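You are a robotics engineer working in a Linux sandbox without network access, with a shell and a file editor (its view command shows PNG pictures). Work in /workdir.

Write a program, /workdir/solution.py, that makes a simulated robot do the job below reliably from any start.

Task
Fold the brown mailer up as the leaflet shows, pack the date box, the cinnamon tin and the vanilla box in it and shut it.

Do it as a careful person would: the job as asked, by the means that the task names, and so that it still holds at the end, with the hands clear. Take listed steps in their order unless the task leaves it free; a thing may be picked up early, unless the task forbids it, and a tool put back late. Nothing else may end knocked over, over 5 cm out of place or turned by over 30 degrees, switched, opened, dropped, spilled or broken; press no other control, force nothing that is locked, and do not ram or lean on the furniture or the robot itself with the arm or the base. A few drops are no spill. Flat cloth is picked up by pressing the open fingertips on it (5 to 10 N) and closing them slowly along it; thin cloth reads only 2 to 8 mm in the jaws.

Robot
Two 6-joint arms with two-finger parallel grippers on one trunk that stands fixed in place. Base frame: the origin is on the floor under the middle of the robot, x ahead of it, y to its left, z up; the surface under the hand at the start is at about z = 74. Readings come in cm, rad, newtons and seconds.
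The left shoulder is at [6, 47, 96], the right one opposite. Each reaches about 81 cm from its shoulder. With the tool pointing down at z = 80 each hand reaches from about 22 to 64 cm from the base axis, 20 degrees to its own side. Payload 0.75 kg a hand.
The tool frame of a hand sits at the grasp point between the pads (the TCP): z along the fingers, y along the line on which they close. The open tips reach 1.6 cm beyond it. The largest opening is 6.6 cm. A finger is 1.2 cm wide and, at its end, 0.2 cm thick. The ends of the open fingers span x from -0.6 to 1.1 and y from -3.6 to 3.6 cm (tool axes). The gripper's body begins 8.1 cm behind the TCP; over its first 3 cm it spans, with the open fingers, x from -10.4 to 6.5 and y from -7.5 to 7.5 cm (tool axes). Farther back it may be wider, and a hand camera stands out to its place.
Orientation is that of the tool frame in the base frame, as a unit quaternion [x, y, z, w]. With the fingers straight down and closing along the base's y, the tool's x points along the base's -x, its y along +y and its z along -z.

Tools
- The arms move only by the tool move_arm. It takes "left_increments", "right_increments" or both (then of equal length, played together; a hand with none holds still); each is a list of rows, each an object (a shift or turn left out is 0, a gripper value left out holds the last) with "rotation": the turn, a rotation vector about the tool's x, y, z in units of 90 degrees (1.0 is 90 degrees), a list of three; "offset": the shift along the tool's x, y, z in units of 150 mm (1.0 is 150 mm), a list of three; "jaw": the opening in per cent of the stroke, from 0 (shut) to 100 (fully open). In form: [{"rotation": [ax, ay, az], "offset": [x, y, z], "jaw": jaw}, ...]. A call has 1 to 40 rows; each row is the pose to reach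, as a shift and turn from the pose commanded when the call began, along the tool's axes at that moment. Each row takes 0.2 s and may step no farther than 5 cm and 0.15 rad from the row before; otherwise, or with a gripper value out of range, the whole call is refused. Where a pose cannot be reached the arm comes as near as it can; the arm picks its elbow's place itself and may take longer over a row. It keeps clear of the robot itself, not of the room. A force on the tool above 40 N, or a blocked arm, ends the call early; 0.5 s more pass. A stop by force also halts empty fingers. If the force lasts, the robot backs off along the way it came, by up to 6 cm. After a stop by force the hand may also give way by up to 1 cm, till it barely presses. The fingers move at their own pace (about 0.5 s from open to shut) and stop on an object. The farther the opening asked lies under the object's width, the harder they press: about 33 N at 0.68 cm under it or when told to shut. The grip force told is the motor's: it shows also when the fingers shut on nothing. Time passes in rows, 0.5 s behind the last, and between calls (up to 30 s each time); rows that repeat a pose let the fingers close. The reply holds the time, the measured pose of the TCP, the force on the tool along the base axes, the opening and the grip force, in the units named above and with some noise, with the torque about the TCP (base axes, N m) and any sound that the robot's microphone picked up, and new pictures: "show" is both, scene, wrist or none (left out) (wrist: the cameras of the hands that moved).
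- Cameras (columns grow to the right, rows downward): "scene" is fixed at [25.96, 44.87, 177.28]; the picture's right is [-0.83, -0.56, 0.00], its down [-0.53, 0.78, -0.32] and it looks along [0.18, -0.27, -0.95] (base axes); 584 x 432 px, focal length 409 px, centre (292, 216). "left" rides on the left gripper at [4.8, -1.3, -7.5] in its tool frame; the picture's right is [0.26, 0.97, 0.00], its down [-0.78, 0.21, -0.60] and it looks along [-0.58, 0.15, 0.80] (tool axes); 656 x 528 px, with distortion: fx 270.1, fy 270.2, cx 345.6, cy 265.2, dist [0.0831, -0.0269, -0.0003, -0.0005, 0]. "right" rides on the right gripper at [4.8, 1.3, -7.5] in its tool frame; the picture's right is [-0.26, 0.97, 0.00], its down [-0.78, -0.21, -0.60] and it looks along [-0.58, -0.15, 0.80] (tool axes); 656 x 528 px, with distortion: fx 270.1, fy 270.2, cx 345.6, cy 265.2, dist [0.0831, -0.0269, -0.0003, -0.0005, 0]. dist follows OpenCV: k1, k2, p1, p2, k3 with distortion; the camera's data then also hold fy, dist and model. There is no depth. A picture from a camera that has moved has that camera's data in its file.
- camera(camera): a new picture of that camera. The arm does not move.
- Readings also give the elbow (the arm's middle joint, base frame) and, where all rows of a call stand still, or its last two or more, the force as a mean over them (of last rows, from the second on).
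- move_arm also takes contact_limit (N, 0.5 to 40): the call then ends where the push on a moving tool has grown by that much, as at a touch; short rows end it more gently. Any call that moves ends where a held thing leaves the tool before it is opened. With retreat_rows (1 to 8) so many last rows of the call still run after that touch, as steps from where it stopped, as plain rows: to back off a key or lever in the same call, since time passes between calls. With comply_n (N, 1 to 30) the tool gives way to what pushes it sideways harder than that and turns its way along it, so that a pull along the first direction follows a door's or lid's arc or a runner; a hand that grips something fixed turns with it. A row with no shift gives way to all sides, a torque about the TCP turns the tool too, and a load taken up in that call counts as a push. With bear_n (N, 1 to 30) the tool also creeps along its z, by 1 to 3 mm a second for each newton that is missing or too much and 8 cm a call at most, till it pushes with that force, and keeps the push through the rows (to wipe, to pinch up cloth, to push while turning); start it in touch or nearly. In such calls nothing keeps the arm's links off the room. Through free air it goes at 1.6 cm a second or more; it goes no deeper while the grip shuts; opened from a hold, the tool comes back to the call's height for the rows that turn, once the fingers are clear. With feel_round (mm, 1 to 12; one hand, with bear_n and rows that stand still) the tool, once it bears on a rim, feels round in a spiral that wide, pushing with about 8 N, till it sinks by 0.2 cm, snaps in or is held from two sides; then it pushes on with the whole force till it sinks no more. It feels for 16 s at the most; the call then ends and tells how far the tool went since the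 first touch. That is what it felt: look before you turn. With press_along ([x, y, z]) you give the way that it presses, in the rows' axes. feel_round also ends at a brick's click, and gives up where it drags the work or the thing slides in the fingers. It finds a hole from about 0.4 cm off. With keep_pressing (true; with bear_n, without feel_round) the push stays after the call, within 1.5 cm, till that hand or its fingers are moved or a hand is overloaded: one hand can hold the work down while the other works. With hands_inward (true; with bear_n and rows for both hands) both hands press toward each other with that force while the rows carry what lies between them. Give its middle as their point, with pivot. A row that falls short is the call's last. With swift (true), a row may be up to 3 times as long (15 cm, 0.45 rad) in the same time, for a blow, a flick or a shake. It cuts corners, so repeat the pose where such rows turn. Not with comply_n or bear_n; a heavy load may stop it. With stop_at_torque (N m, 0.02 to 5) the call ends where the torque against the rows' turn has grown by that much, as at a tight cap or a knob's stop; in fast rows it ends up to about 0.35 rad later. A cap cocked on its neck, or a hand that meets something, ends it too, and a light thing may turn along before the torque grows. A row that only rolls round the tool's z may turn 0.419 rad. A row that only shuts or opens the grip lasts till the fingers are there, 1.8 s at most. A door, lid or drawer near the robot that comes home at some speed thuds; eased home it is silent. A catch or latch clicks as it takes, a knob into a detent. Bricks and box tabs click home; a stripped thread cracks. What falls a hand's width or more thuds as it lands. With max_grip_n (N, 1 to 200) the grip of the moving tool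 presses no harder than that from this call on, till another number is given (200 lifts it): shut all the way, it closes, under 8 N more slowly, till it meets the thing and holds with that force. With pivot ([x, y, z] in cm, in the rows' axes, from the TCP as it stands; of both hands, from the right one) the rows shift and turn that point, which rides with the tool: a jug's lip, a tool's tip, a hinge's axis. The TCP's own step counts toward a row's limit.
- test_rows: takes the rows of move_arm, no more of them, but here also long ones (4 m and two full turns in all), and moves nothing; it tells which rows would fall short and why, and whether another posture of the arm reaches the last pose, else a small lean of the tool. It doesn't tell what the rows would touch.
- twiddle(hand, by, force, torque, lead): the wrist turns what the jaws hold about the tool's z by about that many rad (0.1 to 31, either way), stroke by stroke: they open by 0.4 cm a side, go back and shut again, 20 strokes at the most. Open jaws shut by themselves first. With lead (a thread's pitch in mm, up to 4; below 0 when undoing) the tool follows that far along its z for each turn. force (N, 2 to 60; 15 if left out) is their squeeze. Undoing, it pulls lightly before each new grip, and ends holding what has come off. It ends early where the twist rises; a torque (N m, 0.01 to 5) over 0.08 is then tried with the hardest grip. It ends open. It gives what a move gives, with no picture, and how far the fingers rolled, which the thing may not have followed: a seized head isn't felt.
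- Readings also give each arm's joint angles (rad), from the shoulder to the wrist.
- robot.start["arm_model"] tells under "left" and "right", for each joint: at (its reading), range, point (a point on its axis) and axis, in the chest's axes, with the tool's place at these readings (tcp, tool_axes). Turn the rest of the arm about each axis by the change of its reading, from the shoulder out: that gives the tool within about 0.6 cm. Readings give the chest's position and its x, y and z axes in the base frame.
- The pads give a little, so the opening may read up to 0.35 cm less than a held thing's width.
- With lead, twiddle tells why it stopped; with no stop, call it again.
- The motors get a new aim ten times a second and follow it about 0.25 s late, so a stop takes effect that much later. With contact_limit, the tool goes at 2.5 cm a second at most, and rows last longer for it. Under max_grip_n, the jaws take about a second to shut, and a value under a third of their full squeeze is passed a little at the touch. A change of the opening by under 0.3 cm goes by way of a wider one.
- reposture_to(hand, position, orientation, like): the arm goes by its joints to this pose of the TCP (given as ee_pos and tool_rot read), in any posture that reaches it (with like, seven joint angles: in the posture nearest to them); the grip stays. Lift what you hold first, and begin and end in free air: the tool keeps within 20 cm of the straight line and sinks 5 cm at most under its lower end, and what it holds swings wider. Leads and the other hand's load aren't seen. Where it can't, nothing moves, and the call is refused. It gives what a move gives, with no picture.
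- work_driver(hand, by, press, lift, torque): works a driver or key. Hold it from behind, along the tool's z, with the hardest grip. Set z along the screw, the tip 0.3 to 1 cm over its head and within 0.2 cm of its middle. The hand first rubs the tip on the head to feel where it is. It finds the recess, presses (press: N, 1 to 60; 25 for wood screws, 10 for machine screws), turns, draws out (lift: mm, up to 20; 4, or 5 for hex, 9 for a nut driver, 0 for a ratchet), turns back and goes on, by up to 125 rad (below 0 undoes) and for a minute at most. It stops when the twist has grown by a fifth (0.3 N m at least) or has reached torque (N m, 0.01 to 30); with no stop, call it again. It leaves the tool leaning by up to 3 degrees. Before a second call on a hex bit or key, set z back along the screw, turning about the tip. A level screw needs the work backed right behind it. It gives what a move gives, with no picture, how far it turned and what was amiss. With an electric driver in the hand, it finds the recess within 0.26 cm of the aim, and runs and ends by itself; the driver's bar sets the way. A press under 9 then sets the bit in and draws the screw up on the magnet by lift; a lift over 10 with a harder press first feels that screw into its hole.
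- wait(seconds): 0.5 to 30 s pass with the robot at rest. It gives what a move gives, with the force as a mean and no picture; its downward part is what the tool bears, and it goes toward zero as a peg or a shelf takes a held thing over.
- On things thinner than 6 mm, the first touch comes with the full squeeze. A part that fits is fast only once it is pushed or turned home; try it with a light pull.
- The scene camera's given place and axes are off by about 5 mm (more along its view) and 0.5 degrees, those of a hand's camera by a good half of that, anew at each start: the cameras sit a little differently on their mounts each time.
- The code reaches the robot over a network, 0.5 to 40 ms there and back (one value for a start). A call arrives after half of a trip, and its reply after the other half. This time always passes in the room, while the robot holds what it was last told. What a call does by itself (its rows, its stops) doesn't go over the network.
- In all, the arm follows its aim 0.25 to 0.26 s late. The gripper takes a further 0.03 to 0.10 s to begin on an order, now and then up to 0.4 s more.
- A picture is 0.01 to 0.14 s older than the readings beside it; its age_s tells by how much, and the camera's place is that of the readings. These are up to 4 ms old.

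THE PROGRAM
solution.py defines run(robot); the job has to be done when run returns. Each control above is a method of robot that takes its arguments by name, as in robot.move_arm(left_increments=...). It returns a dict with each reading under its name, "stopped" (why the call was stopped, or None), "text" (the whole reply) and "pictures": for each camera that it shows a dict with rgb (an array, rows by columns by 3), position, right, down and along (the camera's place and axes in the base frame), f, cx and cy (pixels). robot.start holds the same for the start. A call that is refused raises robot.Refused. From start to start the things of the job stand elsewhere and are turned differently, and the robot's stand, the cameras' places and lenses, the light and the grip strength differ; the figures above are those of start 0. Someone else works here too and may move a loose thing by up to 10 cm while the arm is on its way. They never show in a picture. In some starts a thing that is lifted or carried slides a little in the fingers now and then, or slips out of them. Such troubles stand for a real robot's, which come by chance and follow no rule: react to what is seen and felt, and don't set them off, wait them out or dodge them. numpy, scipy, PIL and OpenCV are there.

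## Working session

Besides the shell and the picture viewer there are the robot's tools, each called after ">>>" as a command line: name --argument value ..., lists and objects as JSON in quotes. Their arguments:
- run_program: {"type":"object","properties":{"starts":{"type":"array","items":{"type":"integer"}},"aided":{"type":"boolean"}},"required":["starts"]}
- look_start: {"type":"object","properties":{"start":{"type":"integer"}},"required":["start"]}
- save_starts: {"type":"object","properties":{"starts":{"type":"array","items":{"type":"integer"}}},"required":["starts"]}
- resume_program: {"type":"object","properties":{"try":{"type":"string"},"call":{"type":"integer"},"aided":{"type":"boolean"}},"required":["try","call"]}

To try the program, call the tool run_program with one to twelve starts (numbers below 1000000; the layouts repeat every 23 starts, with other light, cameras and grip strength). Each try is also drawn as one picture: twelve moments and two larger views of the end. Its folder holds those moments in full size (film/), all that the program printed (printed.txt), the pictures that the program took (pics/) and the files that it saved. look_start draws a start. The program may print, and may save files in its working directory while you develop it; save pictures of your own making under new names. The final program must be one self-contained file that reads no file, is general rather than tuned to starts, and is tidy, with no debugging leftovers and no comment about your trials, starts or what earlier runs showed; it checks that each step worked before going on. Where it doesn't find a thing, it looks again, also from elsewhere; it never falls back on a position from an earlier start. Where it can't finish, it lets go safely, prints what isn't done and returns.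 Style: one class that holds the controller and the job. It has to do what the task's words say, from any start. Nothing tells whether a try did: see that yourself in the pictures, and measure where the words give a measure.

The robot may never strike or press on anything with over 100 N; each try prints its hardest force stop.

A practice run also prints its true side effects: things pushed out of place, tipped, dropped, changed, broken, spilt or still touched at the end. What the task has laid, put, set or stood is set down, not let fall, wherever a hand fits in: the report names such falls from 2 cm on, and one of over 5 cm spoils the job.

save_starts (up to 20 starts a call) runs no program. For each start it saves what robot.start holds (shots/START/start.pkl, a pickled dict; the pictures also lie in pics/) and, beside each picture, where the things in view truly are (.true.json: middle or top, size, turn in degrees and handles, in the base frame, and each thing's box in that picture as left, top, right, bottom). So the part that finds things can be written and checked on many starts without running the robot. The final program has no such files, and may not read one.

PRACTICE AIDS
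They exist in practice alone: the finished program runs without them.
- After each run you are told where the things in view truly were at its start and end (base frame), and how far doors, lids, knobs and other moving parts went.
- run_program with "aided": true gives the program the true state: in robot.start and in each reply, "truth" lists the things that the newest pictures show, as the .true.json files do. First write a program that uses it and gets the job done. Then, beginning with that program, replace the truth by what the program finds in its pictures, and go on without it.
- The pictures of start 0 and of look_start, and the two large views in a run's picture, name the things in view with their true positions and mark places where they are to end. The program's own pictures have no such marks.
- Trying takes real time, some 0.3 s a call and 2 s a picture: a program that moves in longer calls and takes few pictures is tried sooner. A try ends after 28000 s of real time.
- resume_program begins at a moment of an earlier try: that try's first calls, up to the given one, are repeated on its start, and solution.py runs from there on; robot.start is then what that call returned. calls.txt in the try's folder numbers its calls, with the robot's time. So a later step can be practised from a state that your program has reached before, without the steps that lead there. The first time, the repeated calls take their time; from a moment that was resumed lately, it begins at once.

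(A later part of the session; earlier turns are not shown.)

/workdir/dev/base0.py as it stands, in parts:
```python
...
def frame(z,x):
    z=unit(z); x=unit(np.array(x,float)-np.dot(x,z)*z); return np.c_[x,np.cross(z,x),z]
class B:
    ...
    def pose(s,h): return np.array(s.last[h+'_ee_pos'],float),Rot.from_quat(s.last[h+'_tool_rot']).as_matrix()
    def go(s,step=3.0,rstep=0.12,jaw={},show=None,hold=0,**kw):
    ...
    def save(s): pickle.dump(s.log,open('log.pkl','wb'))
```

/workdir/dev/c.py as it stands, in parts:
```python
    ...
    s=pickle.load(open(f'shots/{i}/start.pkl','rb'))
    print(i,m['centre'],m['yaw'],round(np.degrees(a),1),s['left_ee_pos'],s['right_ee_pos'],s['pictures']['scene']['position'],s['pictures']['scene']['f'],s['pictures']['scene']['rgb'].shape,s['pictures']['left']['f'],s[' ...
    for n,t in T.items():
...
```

View /workdir/runs/004_start0/film.png

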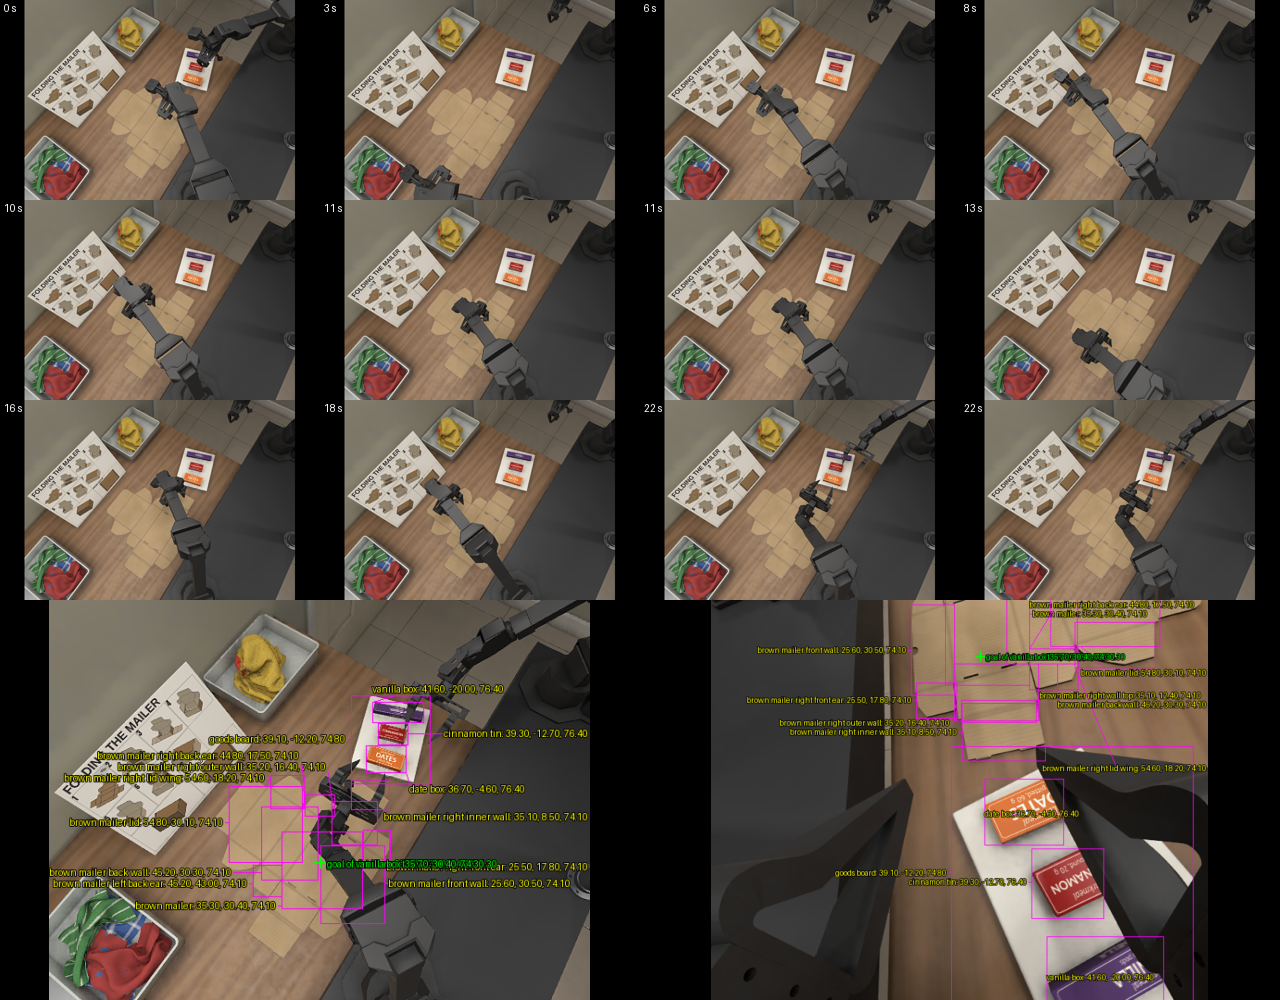

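```bash
cd /workdir && cat > dev/mont.py <<'E'
import sys, cv2, numpy as np
def mont(files,out,cols=3,scale=1.0,rot=False,gain=1.0):
    ims=[]
    for f in files:
        im=cv2.imread(f) if isinstance(f,str) else f
        if rot: im=im[::-1,::-1].copy()
        if gain!=1: im=(255*(im/255.)**(1/gain)).astype(np.uint8)
        im=cv2.resize(im,None,fx=scale,fy=scale,interpolation=cv2.INTER_AREA if scale<1 else cv2.INTER_CUBIC)
        if isinstance(f,str): cv2.putText(im,f.split('/')[-1][:-4],(5,18),0,0.55,(0,255,255),1)
        ims.append(im)
    H=max(i.shape[0] for i in ims);W=max(i.shape[1] for i in ims)
    rows=(len(ims)+cols-1)//cols
    M=np.zeros((rows*H,cols*W,3),np.uint8)
    for k,i in enumerate(ims): M[k//cols*H:k//cols*H+i.shape[0],k%cols*W:k%cols*W+i.shape[1]]=i
    cv2.imwrite(out,M)
if __name__=='__main__':
    mont(sys.argv[3:],'dev/v.png',int(sys.argv[1]),float(sys.argv[2]))
E
python3 - <<'E'
import sys; sys.path.insert(0,'dev')
from mont import *
p='runs/004_start0/pics/'
mont([p+'002_left.png',p+'003_left.png'],'dev/v.png',2,1.5,rot=True)
mont([p+f'00{i}_left.png' for i in (4,5,6,7,8,9)],'dev/v2.png',3,1,rot=True)
E
```

```text
(no output)
```

View /workdir/dev/v.png

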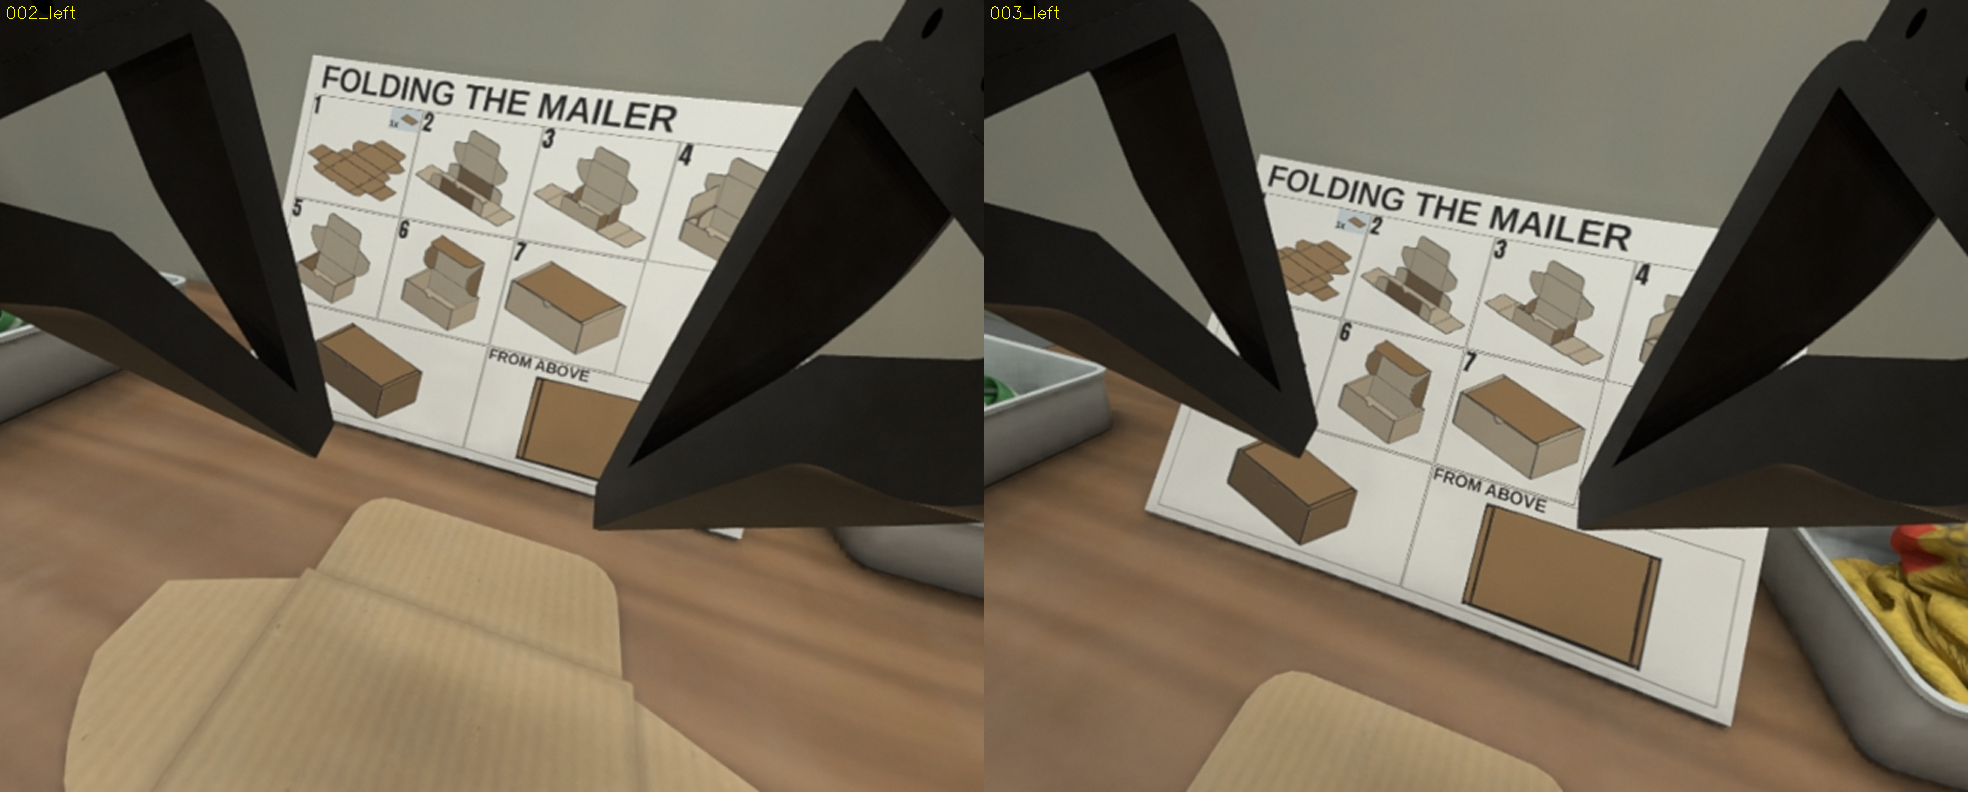

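View /workdir/dev/v2.png

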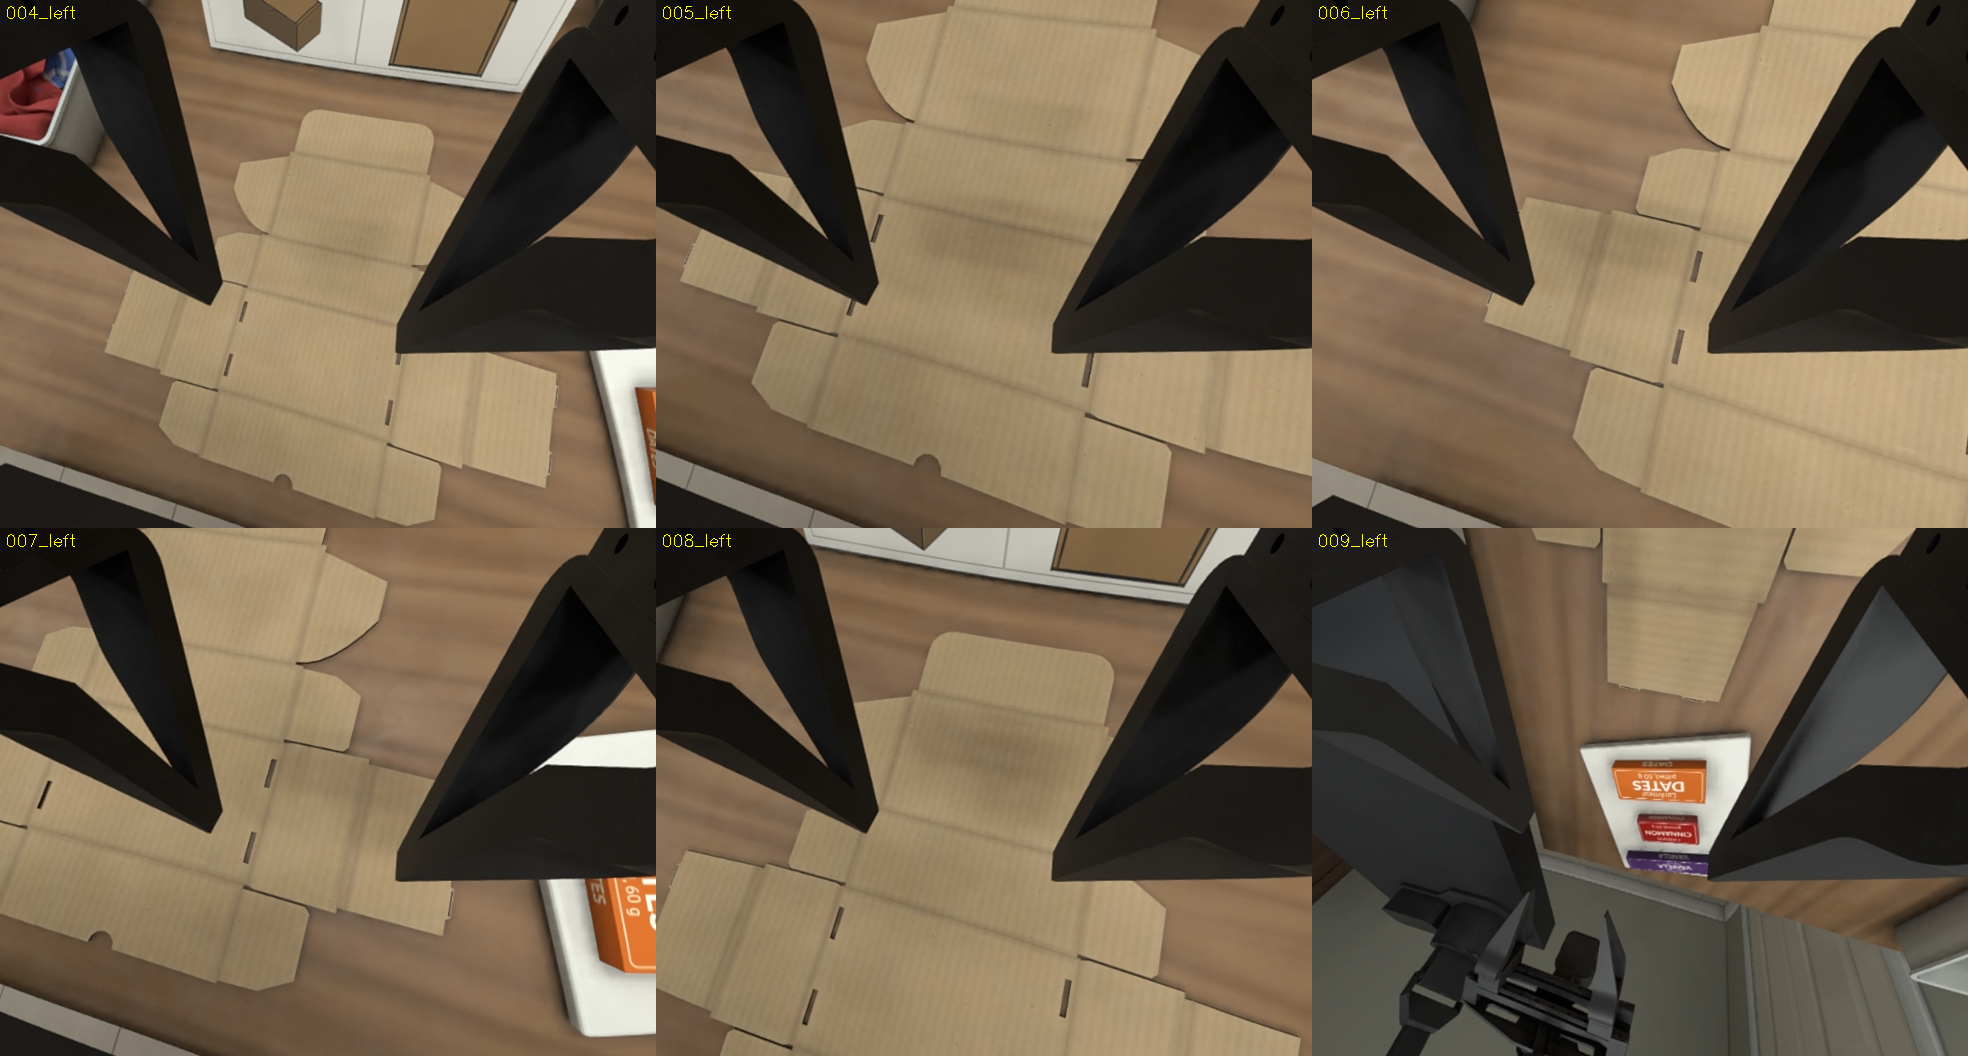

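```bash
cd /workdir && cat dev/base0.py > solution.py; cat >> solution.py <<'E'
def run(robot):
    b=B(robot)
    D=frame([0,0,-1],[-1,0,0])
    b.go(left=([35,30,105],D),right=([35,-25,100],D))
    # left camera looks straight down from above the right hand
    Rl=frame([0,-0.95,-0.3],[0,0,-1])
    Rl=frame([0,-0.9,-0.45],[0,0,1])
    b.go(left=([36,8,112],Rl))
    for x,j in (([0,0,1],100),([0,0,1],0),([1,0,1],0),([1,0,0],0),([1,0,0],100),([0,0,-1],0),([-1,0,0],0)):
        if x==[-1,0,0]: b.go(right=([36,10,92],frame([0,1,0],[1,0,0]))); b.go(right=([36,10,92],frame([0,1,0],[0,0,1])))
        b.go(right=([36,10,92],frame([0,1,0],x)),jaw={'right':j},hold=3)
        b.log.append(robot.camera(camera='left'))
    b.save()
E
```

```text
(no output)
```

>>> run_program --starts '[1]'

```text
start 1: the program ran to its end; ended at 32 s after 18 calls; force stops 0; side effects: none; picture: runs/005_start1/film.png
truly, at the start (base frame, cm): brown mailer middle [34.6, 19.7, 74.1], turned -80.0 degrees; date box middle [52.7, -15.7, 76.4], turned 149.0 degrees; brown mailer inside top [35.0, 19.8, 74.3], turned -80.0 degrees; cinnamon tin middle [48.8, -23.3, 76.4], turned 153.0 degrees; vanilla box middle [45.2, -30.1, 76.4], turned 156.0 degrees; brown mailer right inner wall middle [38.5, -1.8, 74.1], turned to 0.0 degrees (shut 90.0, open 0.0); brown mailer right wall top middle [37.8, 2.0, 74.1], turned to 0.0 degrees (shut 90.0, open 0.0); brown mailer right outer wall middle [37.1, 6.0, 74.1], turned to -0.0 degrees (shut 90.0, open 0.0); brown mailer front wall middle [25.0, 18.0, 74.1], turned to 0.0 degrees (shut 90.0, open 0.0); brown mailer right front ear middle [27.4, 5.4, 74.1], turned to -0.0 degrees (shut 90.0, open 0.0); goods board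 middle [49.0, -22.8, 74.8], turned 152.0 degrees; brown mailer back wall middle [44.2, 21.5, 74.1], turned to -0.0 degrees (shut 90.0, open 0.0); brown mailer right back ear middle [46.4, 8.9, 74.1], turned to 0.0 degrees (shut 90.0, open 0.0); brown mailer left front ear middle [22.8, 30.5, 74.1], turned to -0.0 degrees (shut 90.0, open 0.0); brown mailer left outer wall middle [32.1, 33.5, 74.1], turned to 0.0 degrees (shut 90.0, open 0.0); brown mailer left back ear middle [41.8, 34.0, 74.1], turned to 0.0 degrees (shut 90.0, open 0.0)
truly, at the end (base frame, cm): brown mailer middle [34.6, 19.7, 74.1], turned -80.0 degrees; date box middle [52.7, -15.7, 76.4], turned 149.0 degrees; brown mailer inside top [35.0, 19.8, 74.3], turned -80.0 degrees; cinnamon tin middle [48.8, -23.3, 76.4], turned 153.0 degrees; vanilla box middle [45.2, -30.1, 76.4], turned 156.0 degrees; brown mailer right outer wall middle [37.1, 6.0, 74.1], turned to -0.0 degrees (shut 90.0, open 0.0); brown mailer right wall top middle [37.8, 2.0, 74.1], turned to 0.0 degrees (shut 90.0, open 0.0); brown mailer right front ear middle [27.4, 5.4, 74.1], turned to -0.0 degrees (shut 90.0, open 0.0); brown mailer right back ear middle [46.4, 8.9, 74.1], turned to 0.0 degrees (shut 90.0, open 0.0); brown mailer right inner wall middle [38.5, -1.8, 74.1], turned to 0.0 degrees (shut 90.0, open 0.0); brown mailer front wall middle [25.0, 18.0, 74.1], turned to 0.0 degrees (shut 90.0, open 0.0); brown mailer back wall middle [44.2, 21.5, 74.1], turned to -0.0 degrees (shut 90.0, open 0.0); brown mailer right lid wing middle [55.9, 11.5, 74.1], turned to 0.0 degrees (shut 90.0, open 0.0); brown mailer lid middle [53.7, 23.2, 74.1], turned to -0.0 degrees (shut 90.0, open 0.0); brown mailer left outer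 wall middle [32.1, 33.5, 74.1], turned to 0.0 degrees (shut 90.0, open 0.0); brown mailer left front ear middle [22.8, 30.5, 74.1], turned to -0.0 degrees (shut 90.0, open 0.0)
truly, parts that move: brown mailer right inner wall turns from 90 (shut) to 0 (open) degrees: 0 at the start, 0 to 0 on the way, 0 at the end; brown mailer right wall top turns from 90 (shut) to 0 (open) degrees: 0 at the start, 0 to 0 on the way, 0 at the end; brown mailer right outer wall turns from 90 (shut) to 0 (open) degrees: -0 at the start, -0 to -0 on the way, -0 at the end; brown mailer front wall turns from 90 (shut) to 0 (open) degrees: 0 at the start, 0 to 0 on the way, 0 at the end; brown mailer right front ear turns from 90 (shut) to 0 (open) degrees: -0 at the start, -0 to -0 on the way, -0 at the end; brown mailer back wall turns from 90 (shut) to 0 (open) degrees: -0 at the start, -0 to -0 on the way, -0 at the end; brown mailer right back ear turns from 90 (shut) to 0 (open) degrees: 0 at the start, 0 to 0 on the way, 0 at the end; brown mailer left front ear turns from 90 (shut) to 0 (open) degrees: -0 at the start, -0 to -0 on the way, -0 at the end
1 left cmd [ 35.  30. 105.] err [ 0.15 -0.21 -0.11] [-0.11  0.46  0.23] F [3.1, -1.5, 1.7] w 6.59 None
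1 right cmd [ 35. -25. 100.] err [ 0.11  0.21 -0.33] [-0.11  0.46 -0.23] F [1.6, 1.2, 0.8] w 6.62 None
2 left cmd [ 36.   8. 112.] err [ 0.34  0.22 -0.34] [ 0.44 -0.05 -0.54] F [3.0, -1.1, 0.5] w 6.59 None
3 right cmd [36. 10. 92.] err [ 0.01 -0.04  0.11] [-0.52  0.17  0.29] F [-1.9, -2.2, 1.3] w 6.62 None
5 right cmd [36. 10. 92.] err [ 0.14 -0.02  0.11] [-0.46  0.11 -0.11] F [-0.5, -1.0, 2.1] w 0.01 None
7 right cmd [36. 10. 92.] err [ 0.24 -0.01  0.17] [-0.21 -1.02 -0.35] F [-1.2, -1.6, 0.7] w 0.01 None
9 right cmd [36. 10. 92.] err [0.12 0.01 0.14] [-0.16 -0.81  0.16] F [-0.5, -2.1, 0.7] w 0.01 None
11 right cmd [36. 10. 92.] err [0.12 0.01 0.13] [-0.16 -0.32  0.  ] F [-0.9, -0.5, 0.1] w 6.58 None
13 right cmd [36. 10. 92.] err [ 0.31 -0.04  0.14] [ -0.12 -39.01  -0.7 ] F [0.6, 0.2, 1.0] w 0.0 None
15 right cmd [36. 10. 92.] err [ 0.25 -0.08  0.  ] [ -0.33 -37.79  -0.66] F [0.9, 1.9, -0.2] w 0.0 None
16 right cmd [36. 10. 92.] err [ 0.17 -0.06 -0.05] [ -0.29 -37.63  -0.41] F [0.2, 1.3, 0.6] w 0.0 None
17 right cmd [36. 10. 92.] err [ 0.12 -0.07 -0.13] [ -0.33 -37.79  -0.33] F [0.1, -1.0, 0.0] w 0.0 None
```

```bash
cd /workdir && ls runs/005_start1/pics/ | tr '\n' ' '; python3 - <<'E'
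import sys,glob; sys.path.insert(0,'dev')
from mont import *
f=sorted(glob.glob('runs/005_start1/pics/*left.png'))[1:7]
mont(f,'dev/v.png',3,1,rot=False,gain=2)
E
```

```text
000_left.json 000_left.png 000_right.json 000_right.png 000_scene.json 000_scene.png 005_left.json 005_left.png 008_left.json 008_left.png 010_left.json 010_left.png 013_left.json 013_left.png 015_left.json 015_left.png 017_left.json 017_left.png 023_left.json 023_left.png 
```

View /workdir/dev/v.png

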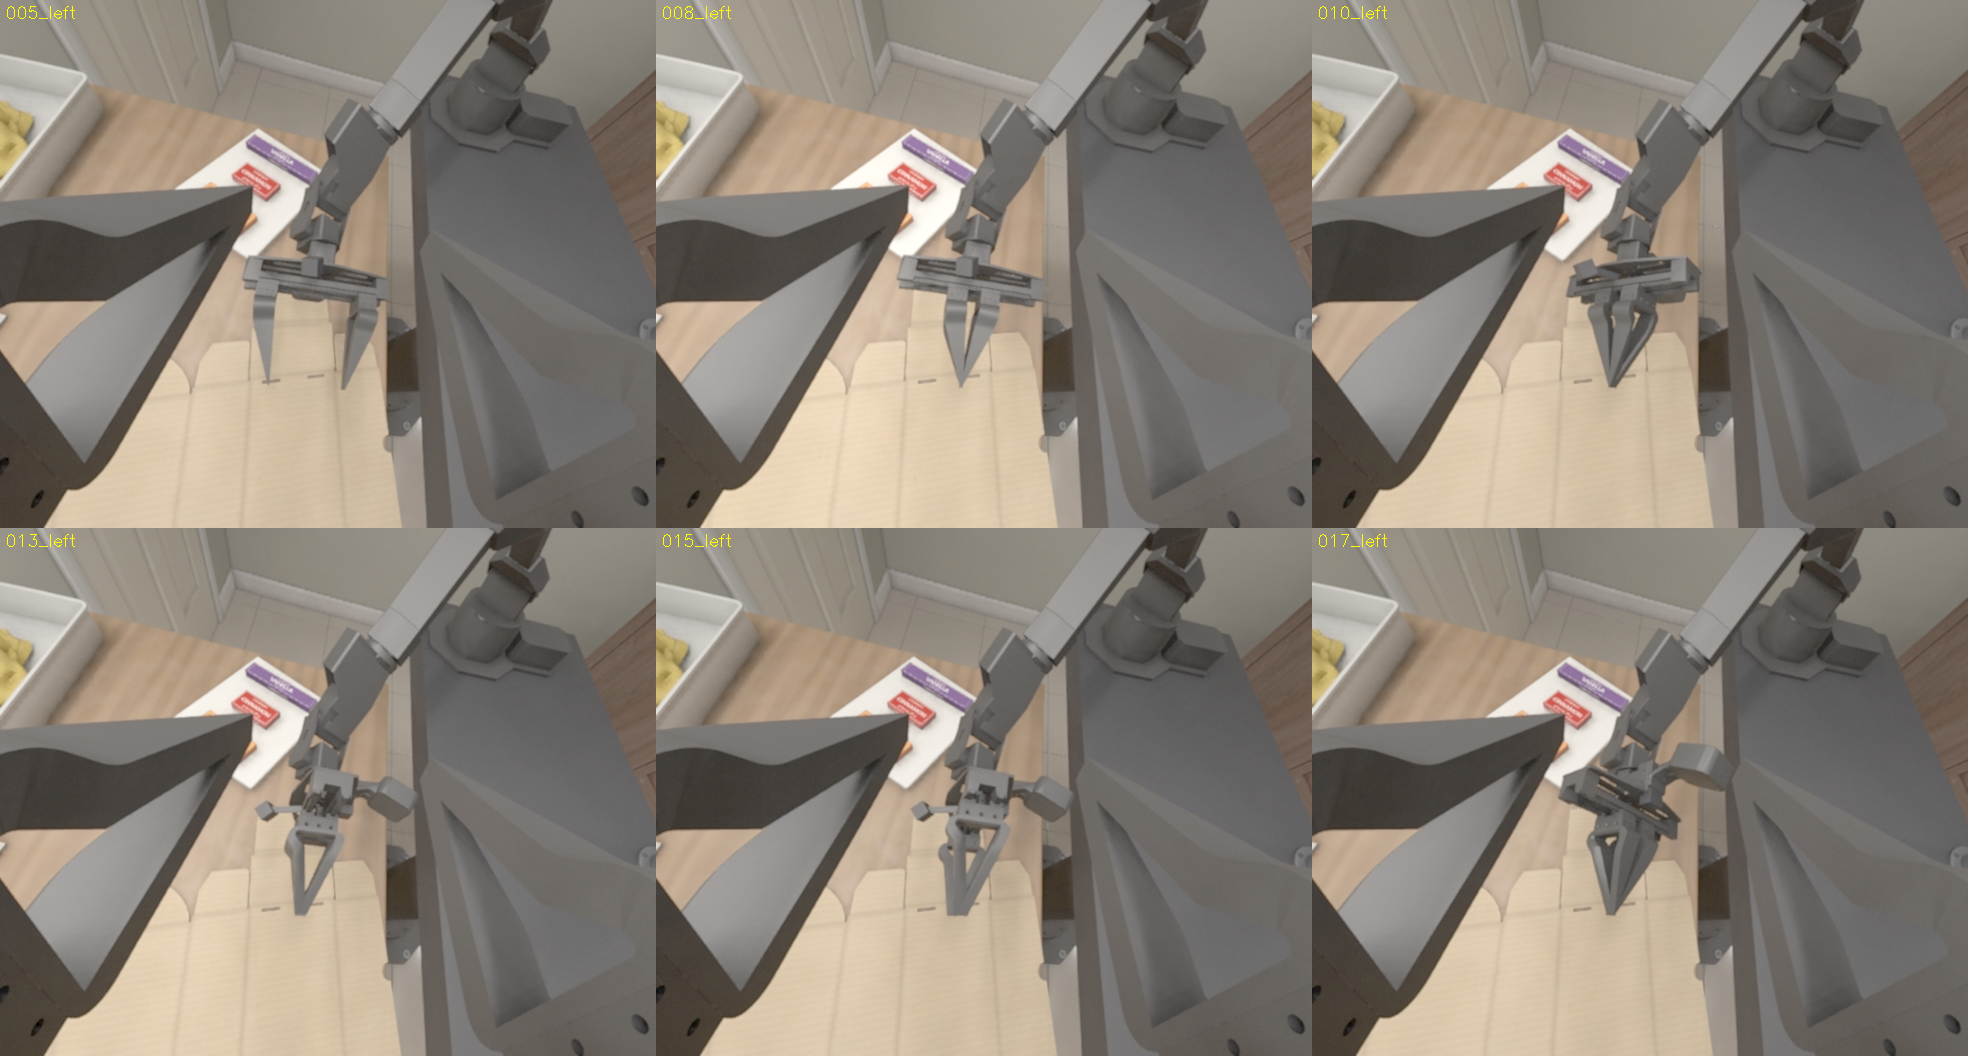

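```bash
cd /workdir && cat > dev/geo.py <<'E'
import numpy as np, cv2, pickle, json
from scipy.spatial.transform import Rotation as Rot
def proj(pic,P):
    P=np.asarray(P,float); d=P-np.asarray(pic['position'])
    z=d@np.asarray(pic['along']); x=d@np.asarray(pic['right'])/z; y=d@np.asarray(pic['down'])/z
    if 'dist' in pic:
        k1,k2,p1,p2,k3=pic['dist']; r=np.minimum(x*x+y*y,3.0); s=1+k1*r+k2*r*r
        x,y=x*s+2*p1*x*y+p2*(r+2*x*x),y*s+p1*(r+2*y*y)+2*p2*x*y
    return np.stack([pic['f']*x+pic['cx'],pic.get('fy',pic['f'])*y+pic['cy']],-1)
def rect(pic,o,u,v,ur,vr,s,grid=True,gam=1):
    U,V=np.meshgrid(np.arange(ur[0],ur[1],1/s),np.arange(vr[1],vr[0],-1/s))
    q=proj(pic,np.asarray(o)+U[...,None]*np.asarray(u)+V[...,None]*np.asarray(v)).astype(np.float32)
    im=cv2.remap(pic['rgb'][...,::-1].copy(),q[...,0],q[...,1],cv2.INTER_CUBIC)
    im=(255*(im/255.)**(1/gam)).astype(np.uint8)
    if grid:
        ov=im.copy()
        for a in range(int(np.ceil(ur[0])),int(ur[1])+1):
            x=int(round((a-ur[0])*s))
            if a%grid==0: cv2.line(ov,(x,0),(x,im.shape[0]),(255,255,0) if a%5 else (0,0,255),1)
            if a%5==0: cv2.putText(im,str(a),(x+2,12),0,0.45,(0,0,255),1)
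        for a in range(int(np.ceil(vr[0])),int(vr[1])+1):
            y=int(round((vr[1]-a)*s))
            if a%grid==0: cv2.line(ov,(0,y),(im.shape[1],y),(255,255,0) if a%5 else (0,0,255),1)
            if a%5==0: cv2.putText(im,str(a),(2,y-2),0,0.45,(0,0,255),1)
        im=cv2.addWeighted(im,0.75,ov,0.25,0)
    return im
E
python3 - <<'E'
import sys,glob; sys.path.insert(0,'dev')
from geo import *
L=pickle.load(open('runs/005_start1/log.pkl','rb'))
ims=[]
for k,ax in ((3,1),(5,1),(9,0)):
    r=L[k]; p=np.array(L[k-1]['right_ee_pos']); R=Rot.from_quat(L[k-1]['right_tool_rot']).as_matrix()
    ims.append(rect(r['pictures']['left'],p,R[:,ax],R[:,2],(-12,9) if ax==0 else (-9,9),(-24,3),32,gam=2))
cv2.imwrite('dev/v.png',np.hstack(ims))
L=pickle.load(open('runs/004_start0/log.pkl','rb'))
a=np.radians(-90.8); u=[np.cos(a),np.sin(a),0]; v=[-np.sin(a),np.cos(a),0]
ims=[rect(L[k]['pictures'][c],[35.35,30.4,74.3],u,v,(-28,28),(-16,35),17,grid=5) for k,c in ((0,'scene'),(3,'left'))]
cv2.imwrite('dev/v2.png',np.hstack(ims))
E
```

```text
(no output)
```

View /workdir/dev/v.png

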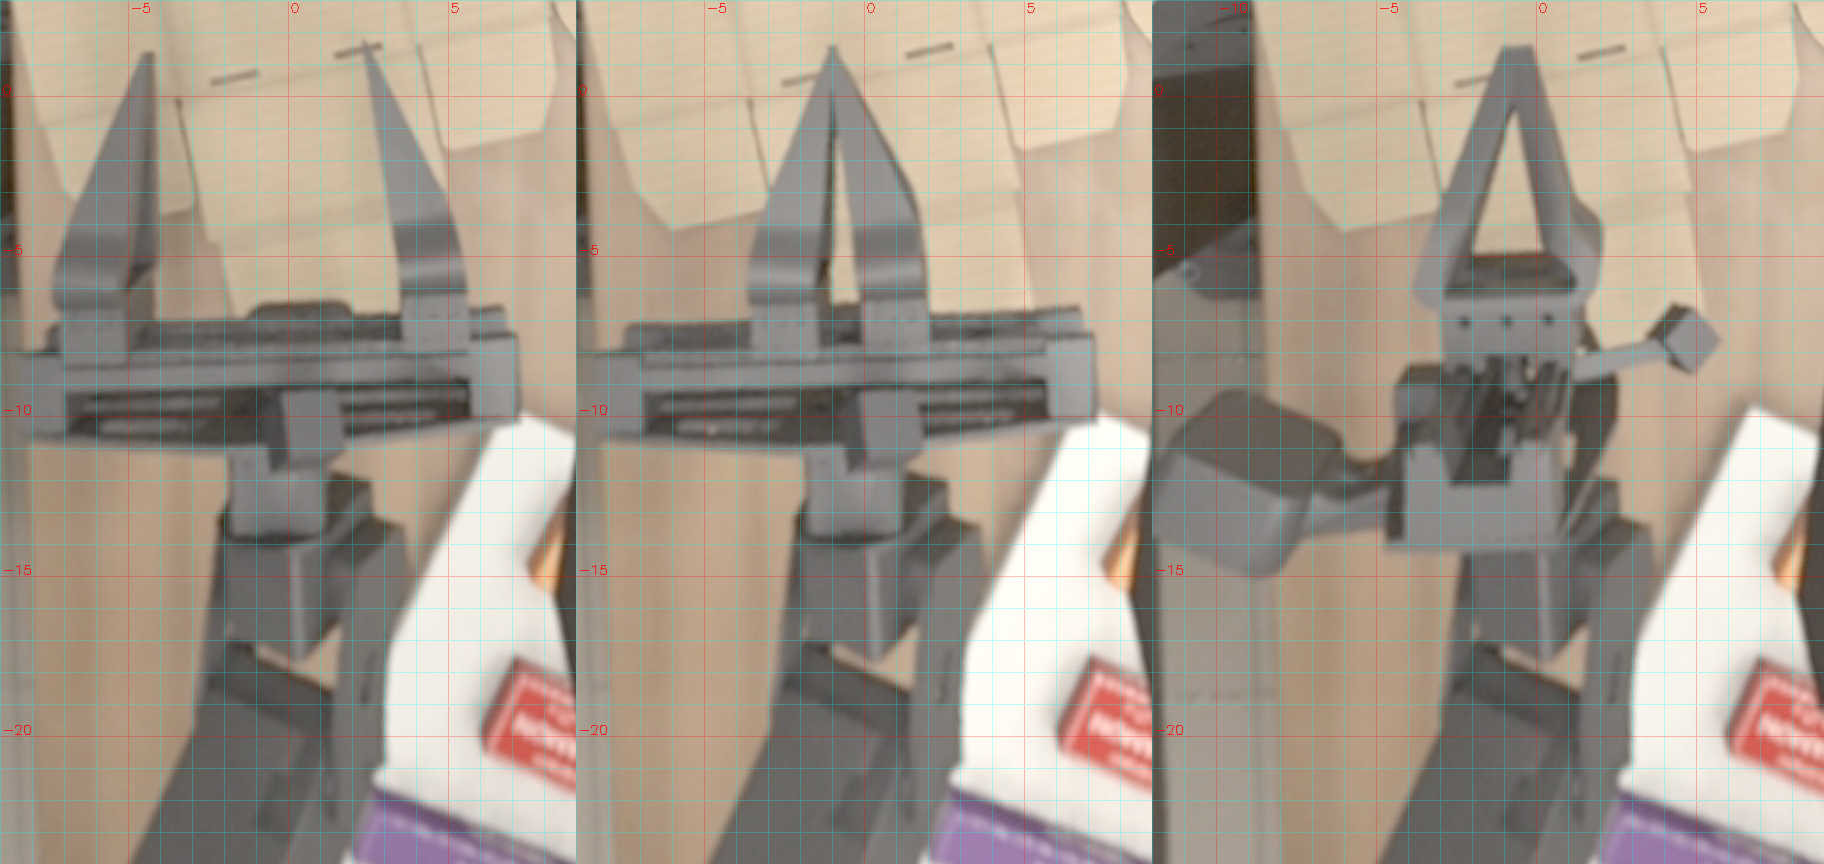

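View /workdir/dev/v2.png

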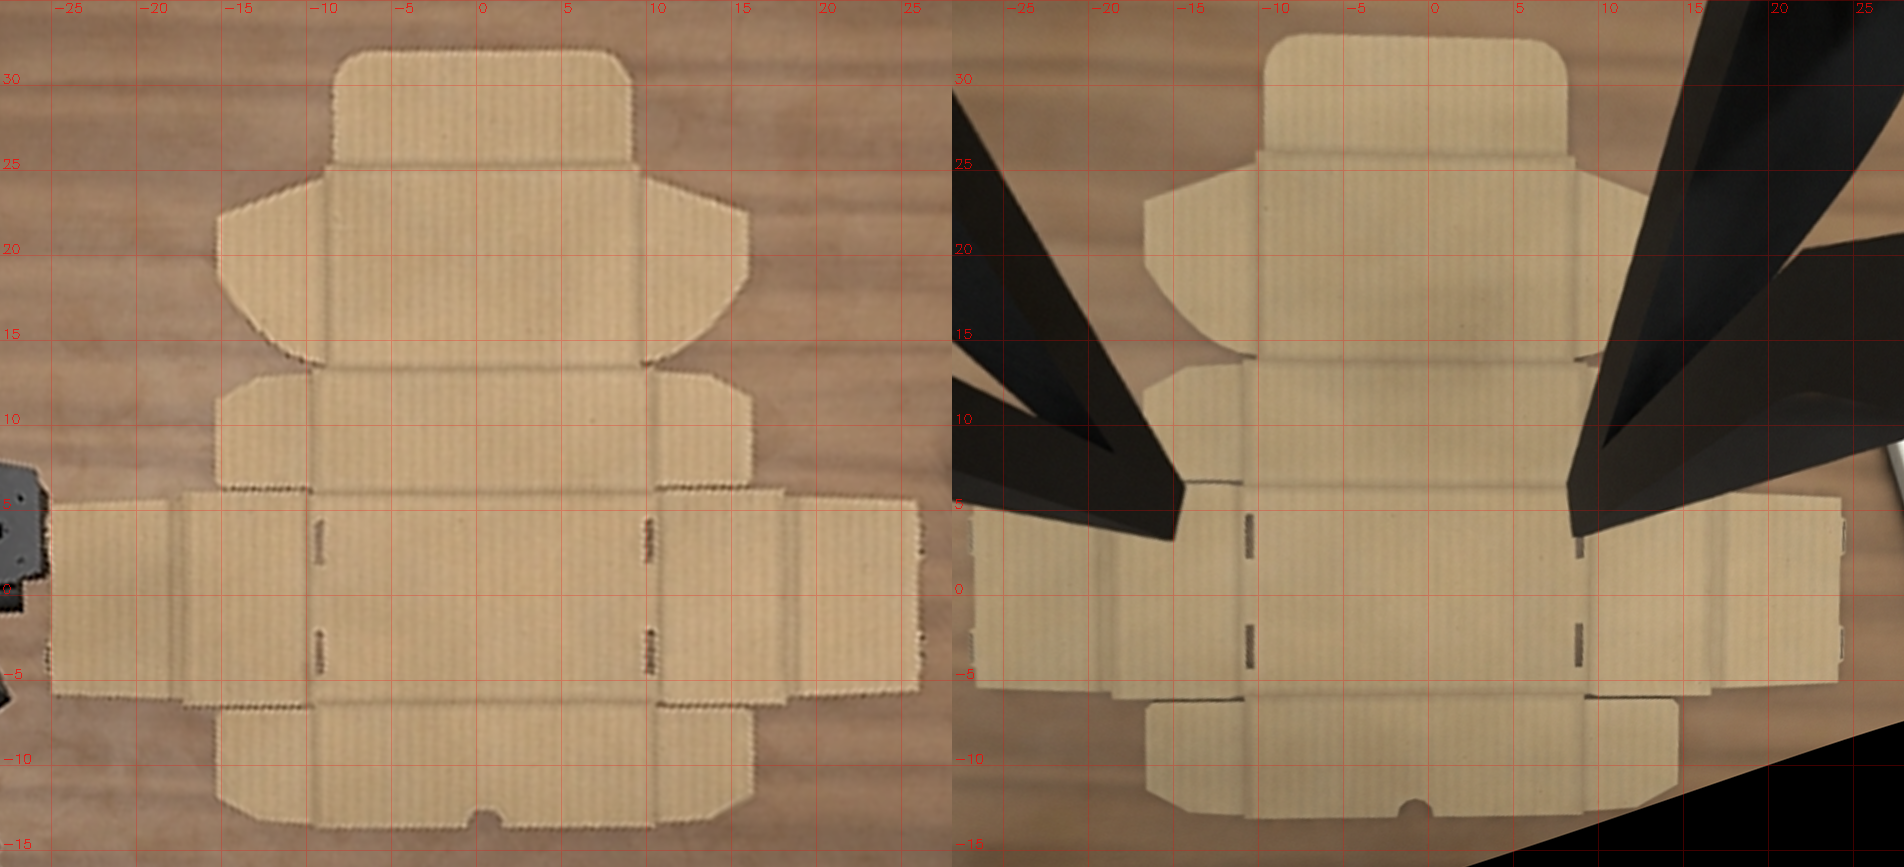

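```bash
cd /workdir
cat > dev/base1.py <<'E'
def short(n): return n.replace('brown mailer ','').replace('right ','R').replace('left ','L').replace(' wall','').replace('wall ','').replace(' ','')
class X(B):
    def __init__(s,robot):
        super().__init__(robot); s.T={}; s.note(robot.start)
    def note(s,r,show=False):
        new={t['name']:t for t in r.get('truth',[])}; s.T.update(new)
        if 'brown mailer' in new:
            m=new['brown mailer']; a=np.radians(m['yaw']); s.c=np.array([*m['centre'][:2],74.0])
            s.M=np.array([[np.cos(a),-np.sin(a),0],[np.sin(a),np.cos(a),0],[0,0,1]])
        if show: print('   t=%.1f'%r['clock'],{short(n):round(t['now']) for n,t in sorted(new.items()) if 'now' in t and abs(t['now'])>0.5},[(t['centre'],t['yaw'],t['tilt']) for n,t in new.items() if n=='brown mailer'])
    def see(s,cam='scene'):
        r=s.r.camera(camera=cam); s.log.append(r); s.note(r,True); return r
    def W(s,p): return s.c+s.M@np.array(p,float)
    def tip(s,p,z,x,off=(0,0,1.6)):
        R=s.M@frame(z,x); return s.W(p)-R@np.array(off,float),R
    def where(s,h,off=(0,0,1.6)):
        p,R=s.pose(h); return s.M.T@(p+R@np.array(off,float)-s.c)
E
cat dev/base0.py dev/base1.py > solution.py; cat >> solution.py <<'E'
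def run(robot):
    b=X(robot)
    zl,xl=[0.3,0,-1],[0,-1,0]
    zr,xr=[-1,0.4,-1],[0,0,-1]
    zr=[-1,0,-1]; xr=[0,0,1]
    b.go(left=b.tip([0,0,8],zl,xl),right=b.tip([27.5,0,8],zr,xr),jaw={'left':0,'right':0})
    for z in (2,1,0.5,0,-0.5,-1):
        b.go(left=b.tip([0,0,z+0.3],zl,xl),right=b.tip([27.5,0,max(z,-0.5)+0.35],zr,xr),hold=2); print(z,b.where('left'),b.where('right'))
    b.see('right'); b.see()
    for u in (26.5,26,25.5,25,24.5):
        b.go(right=b.tip([u,0,0.1],zr,xr),hold=2); print(u,b.where('right'))
    b.see('right'); b.see()
    for a in (5,10,15,20,30,40,50):
        a=np.radians(a); b.go(right=b.tip([10.3+14.2*np.cos(a),0,0.3+14.2*np.sin(a)],zr,xr),hold=2,step=1); print(b.where('right')); b.see()
    b.see('right')
    b.go(right=b.tip([28,0,8],zr,xr),hold=2,step=1); b.see(); robot.wait(seconds=5); b.see()
    b.save()
E
```

```text
(no output)
```

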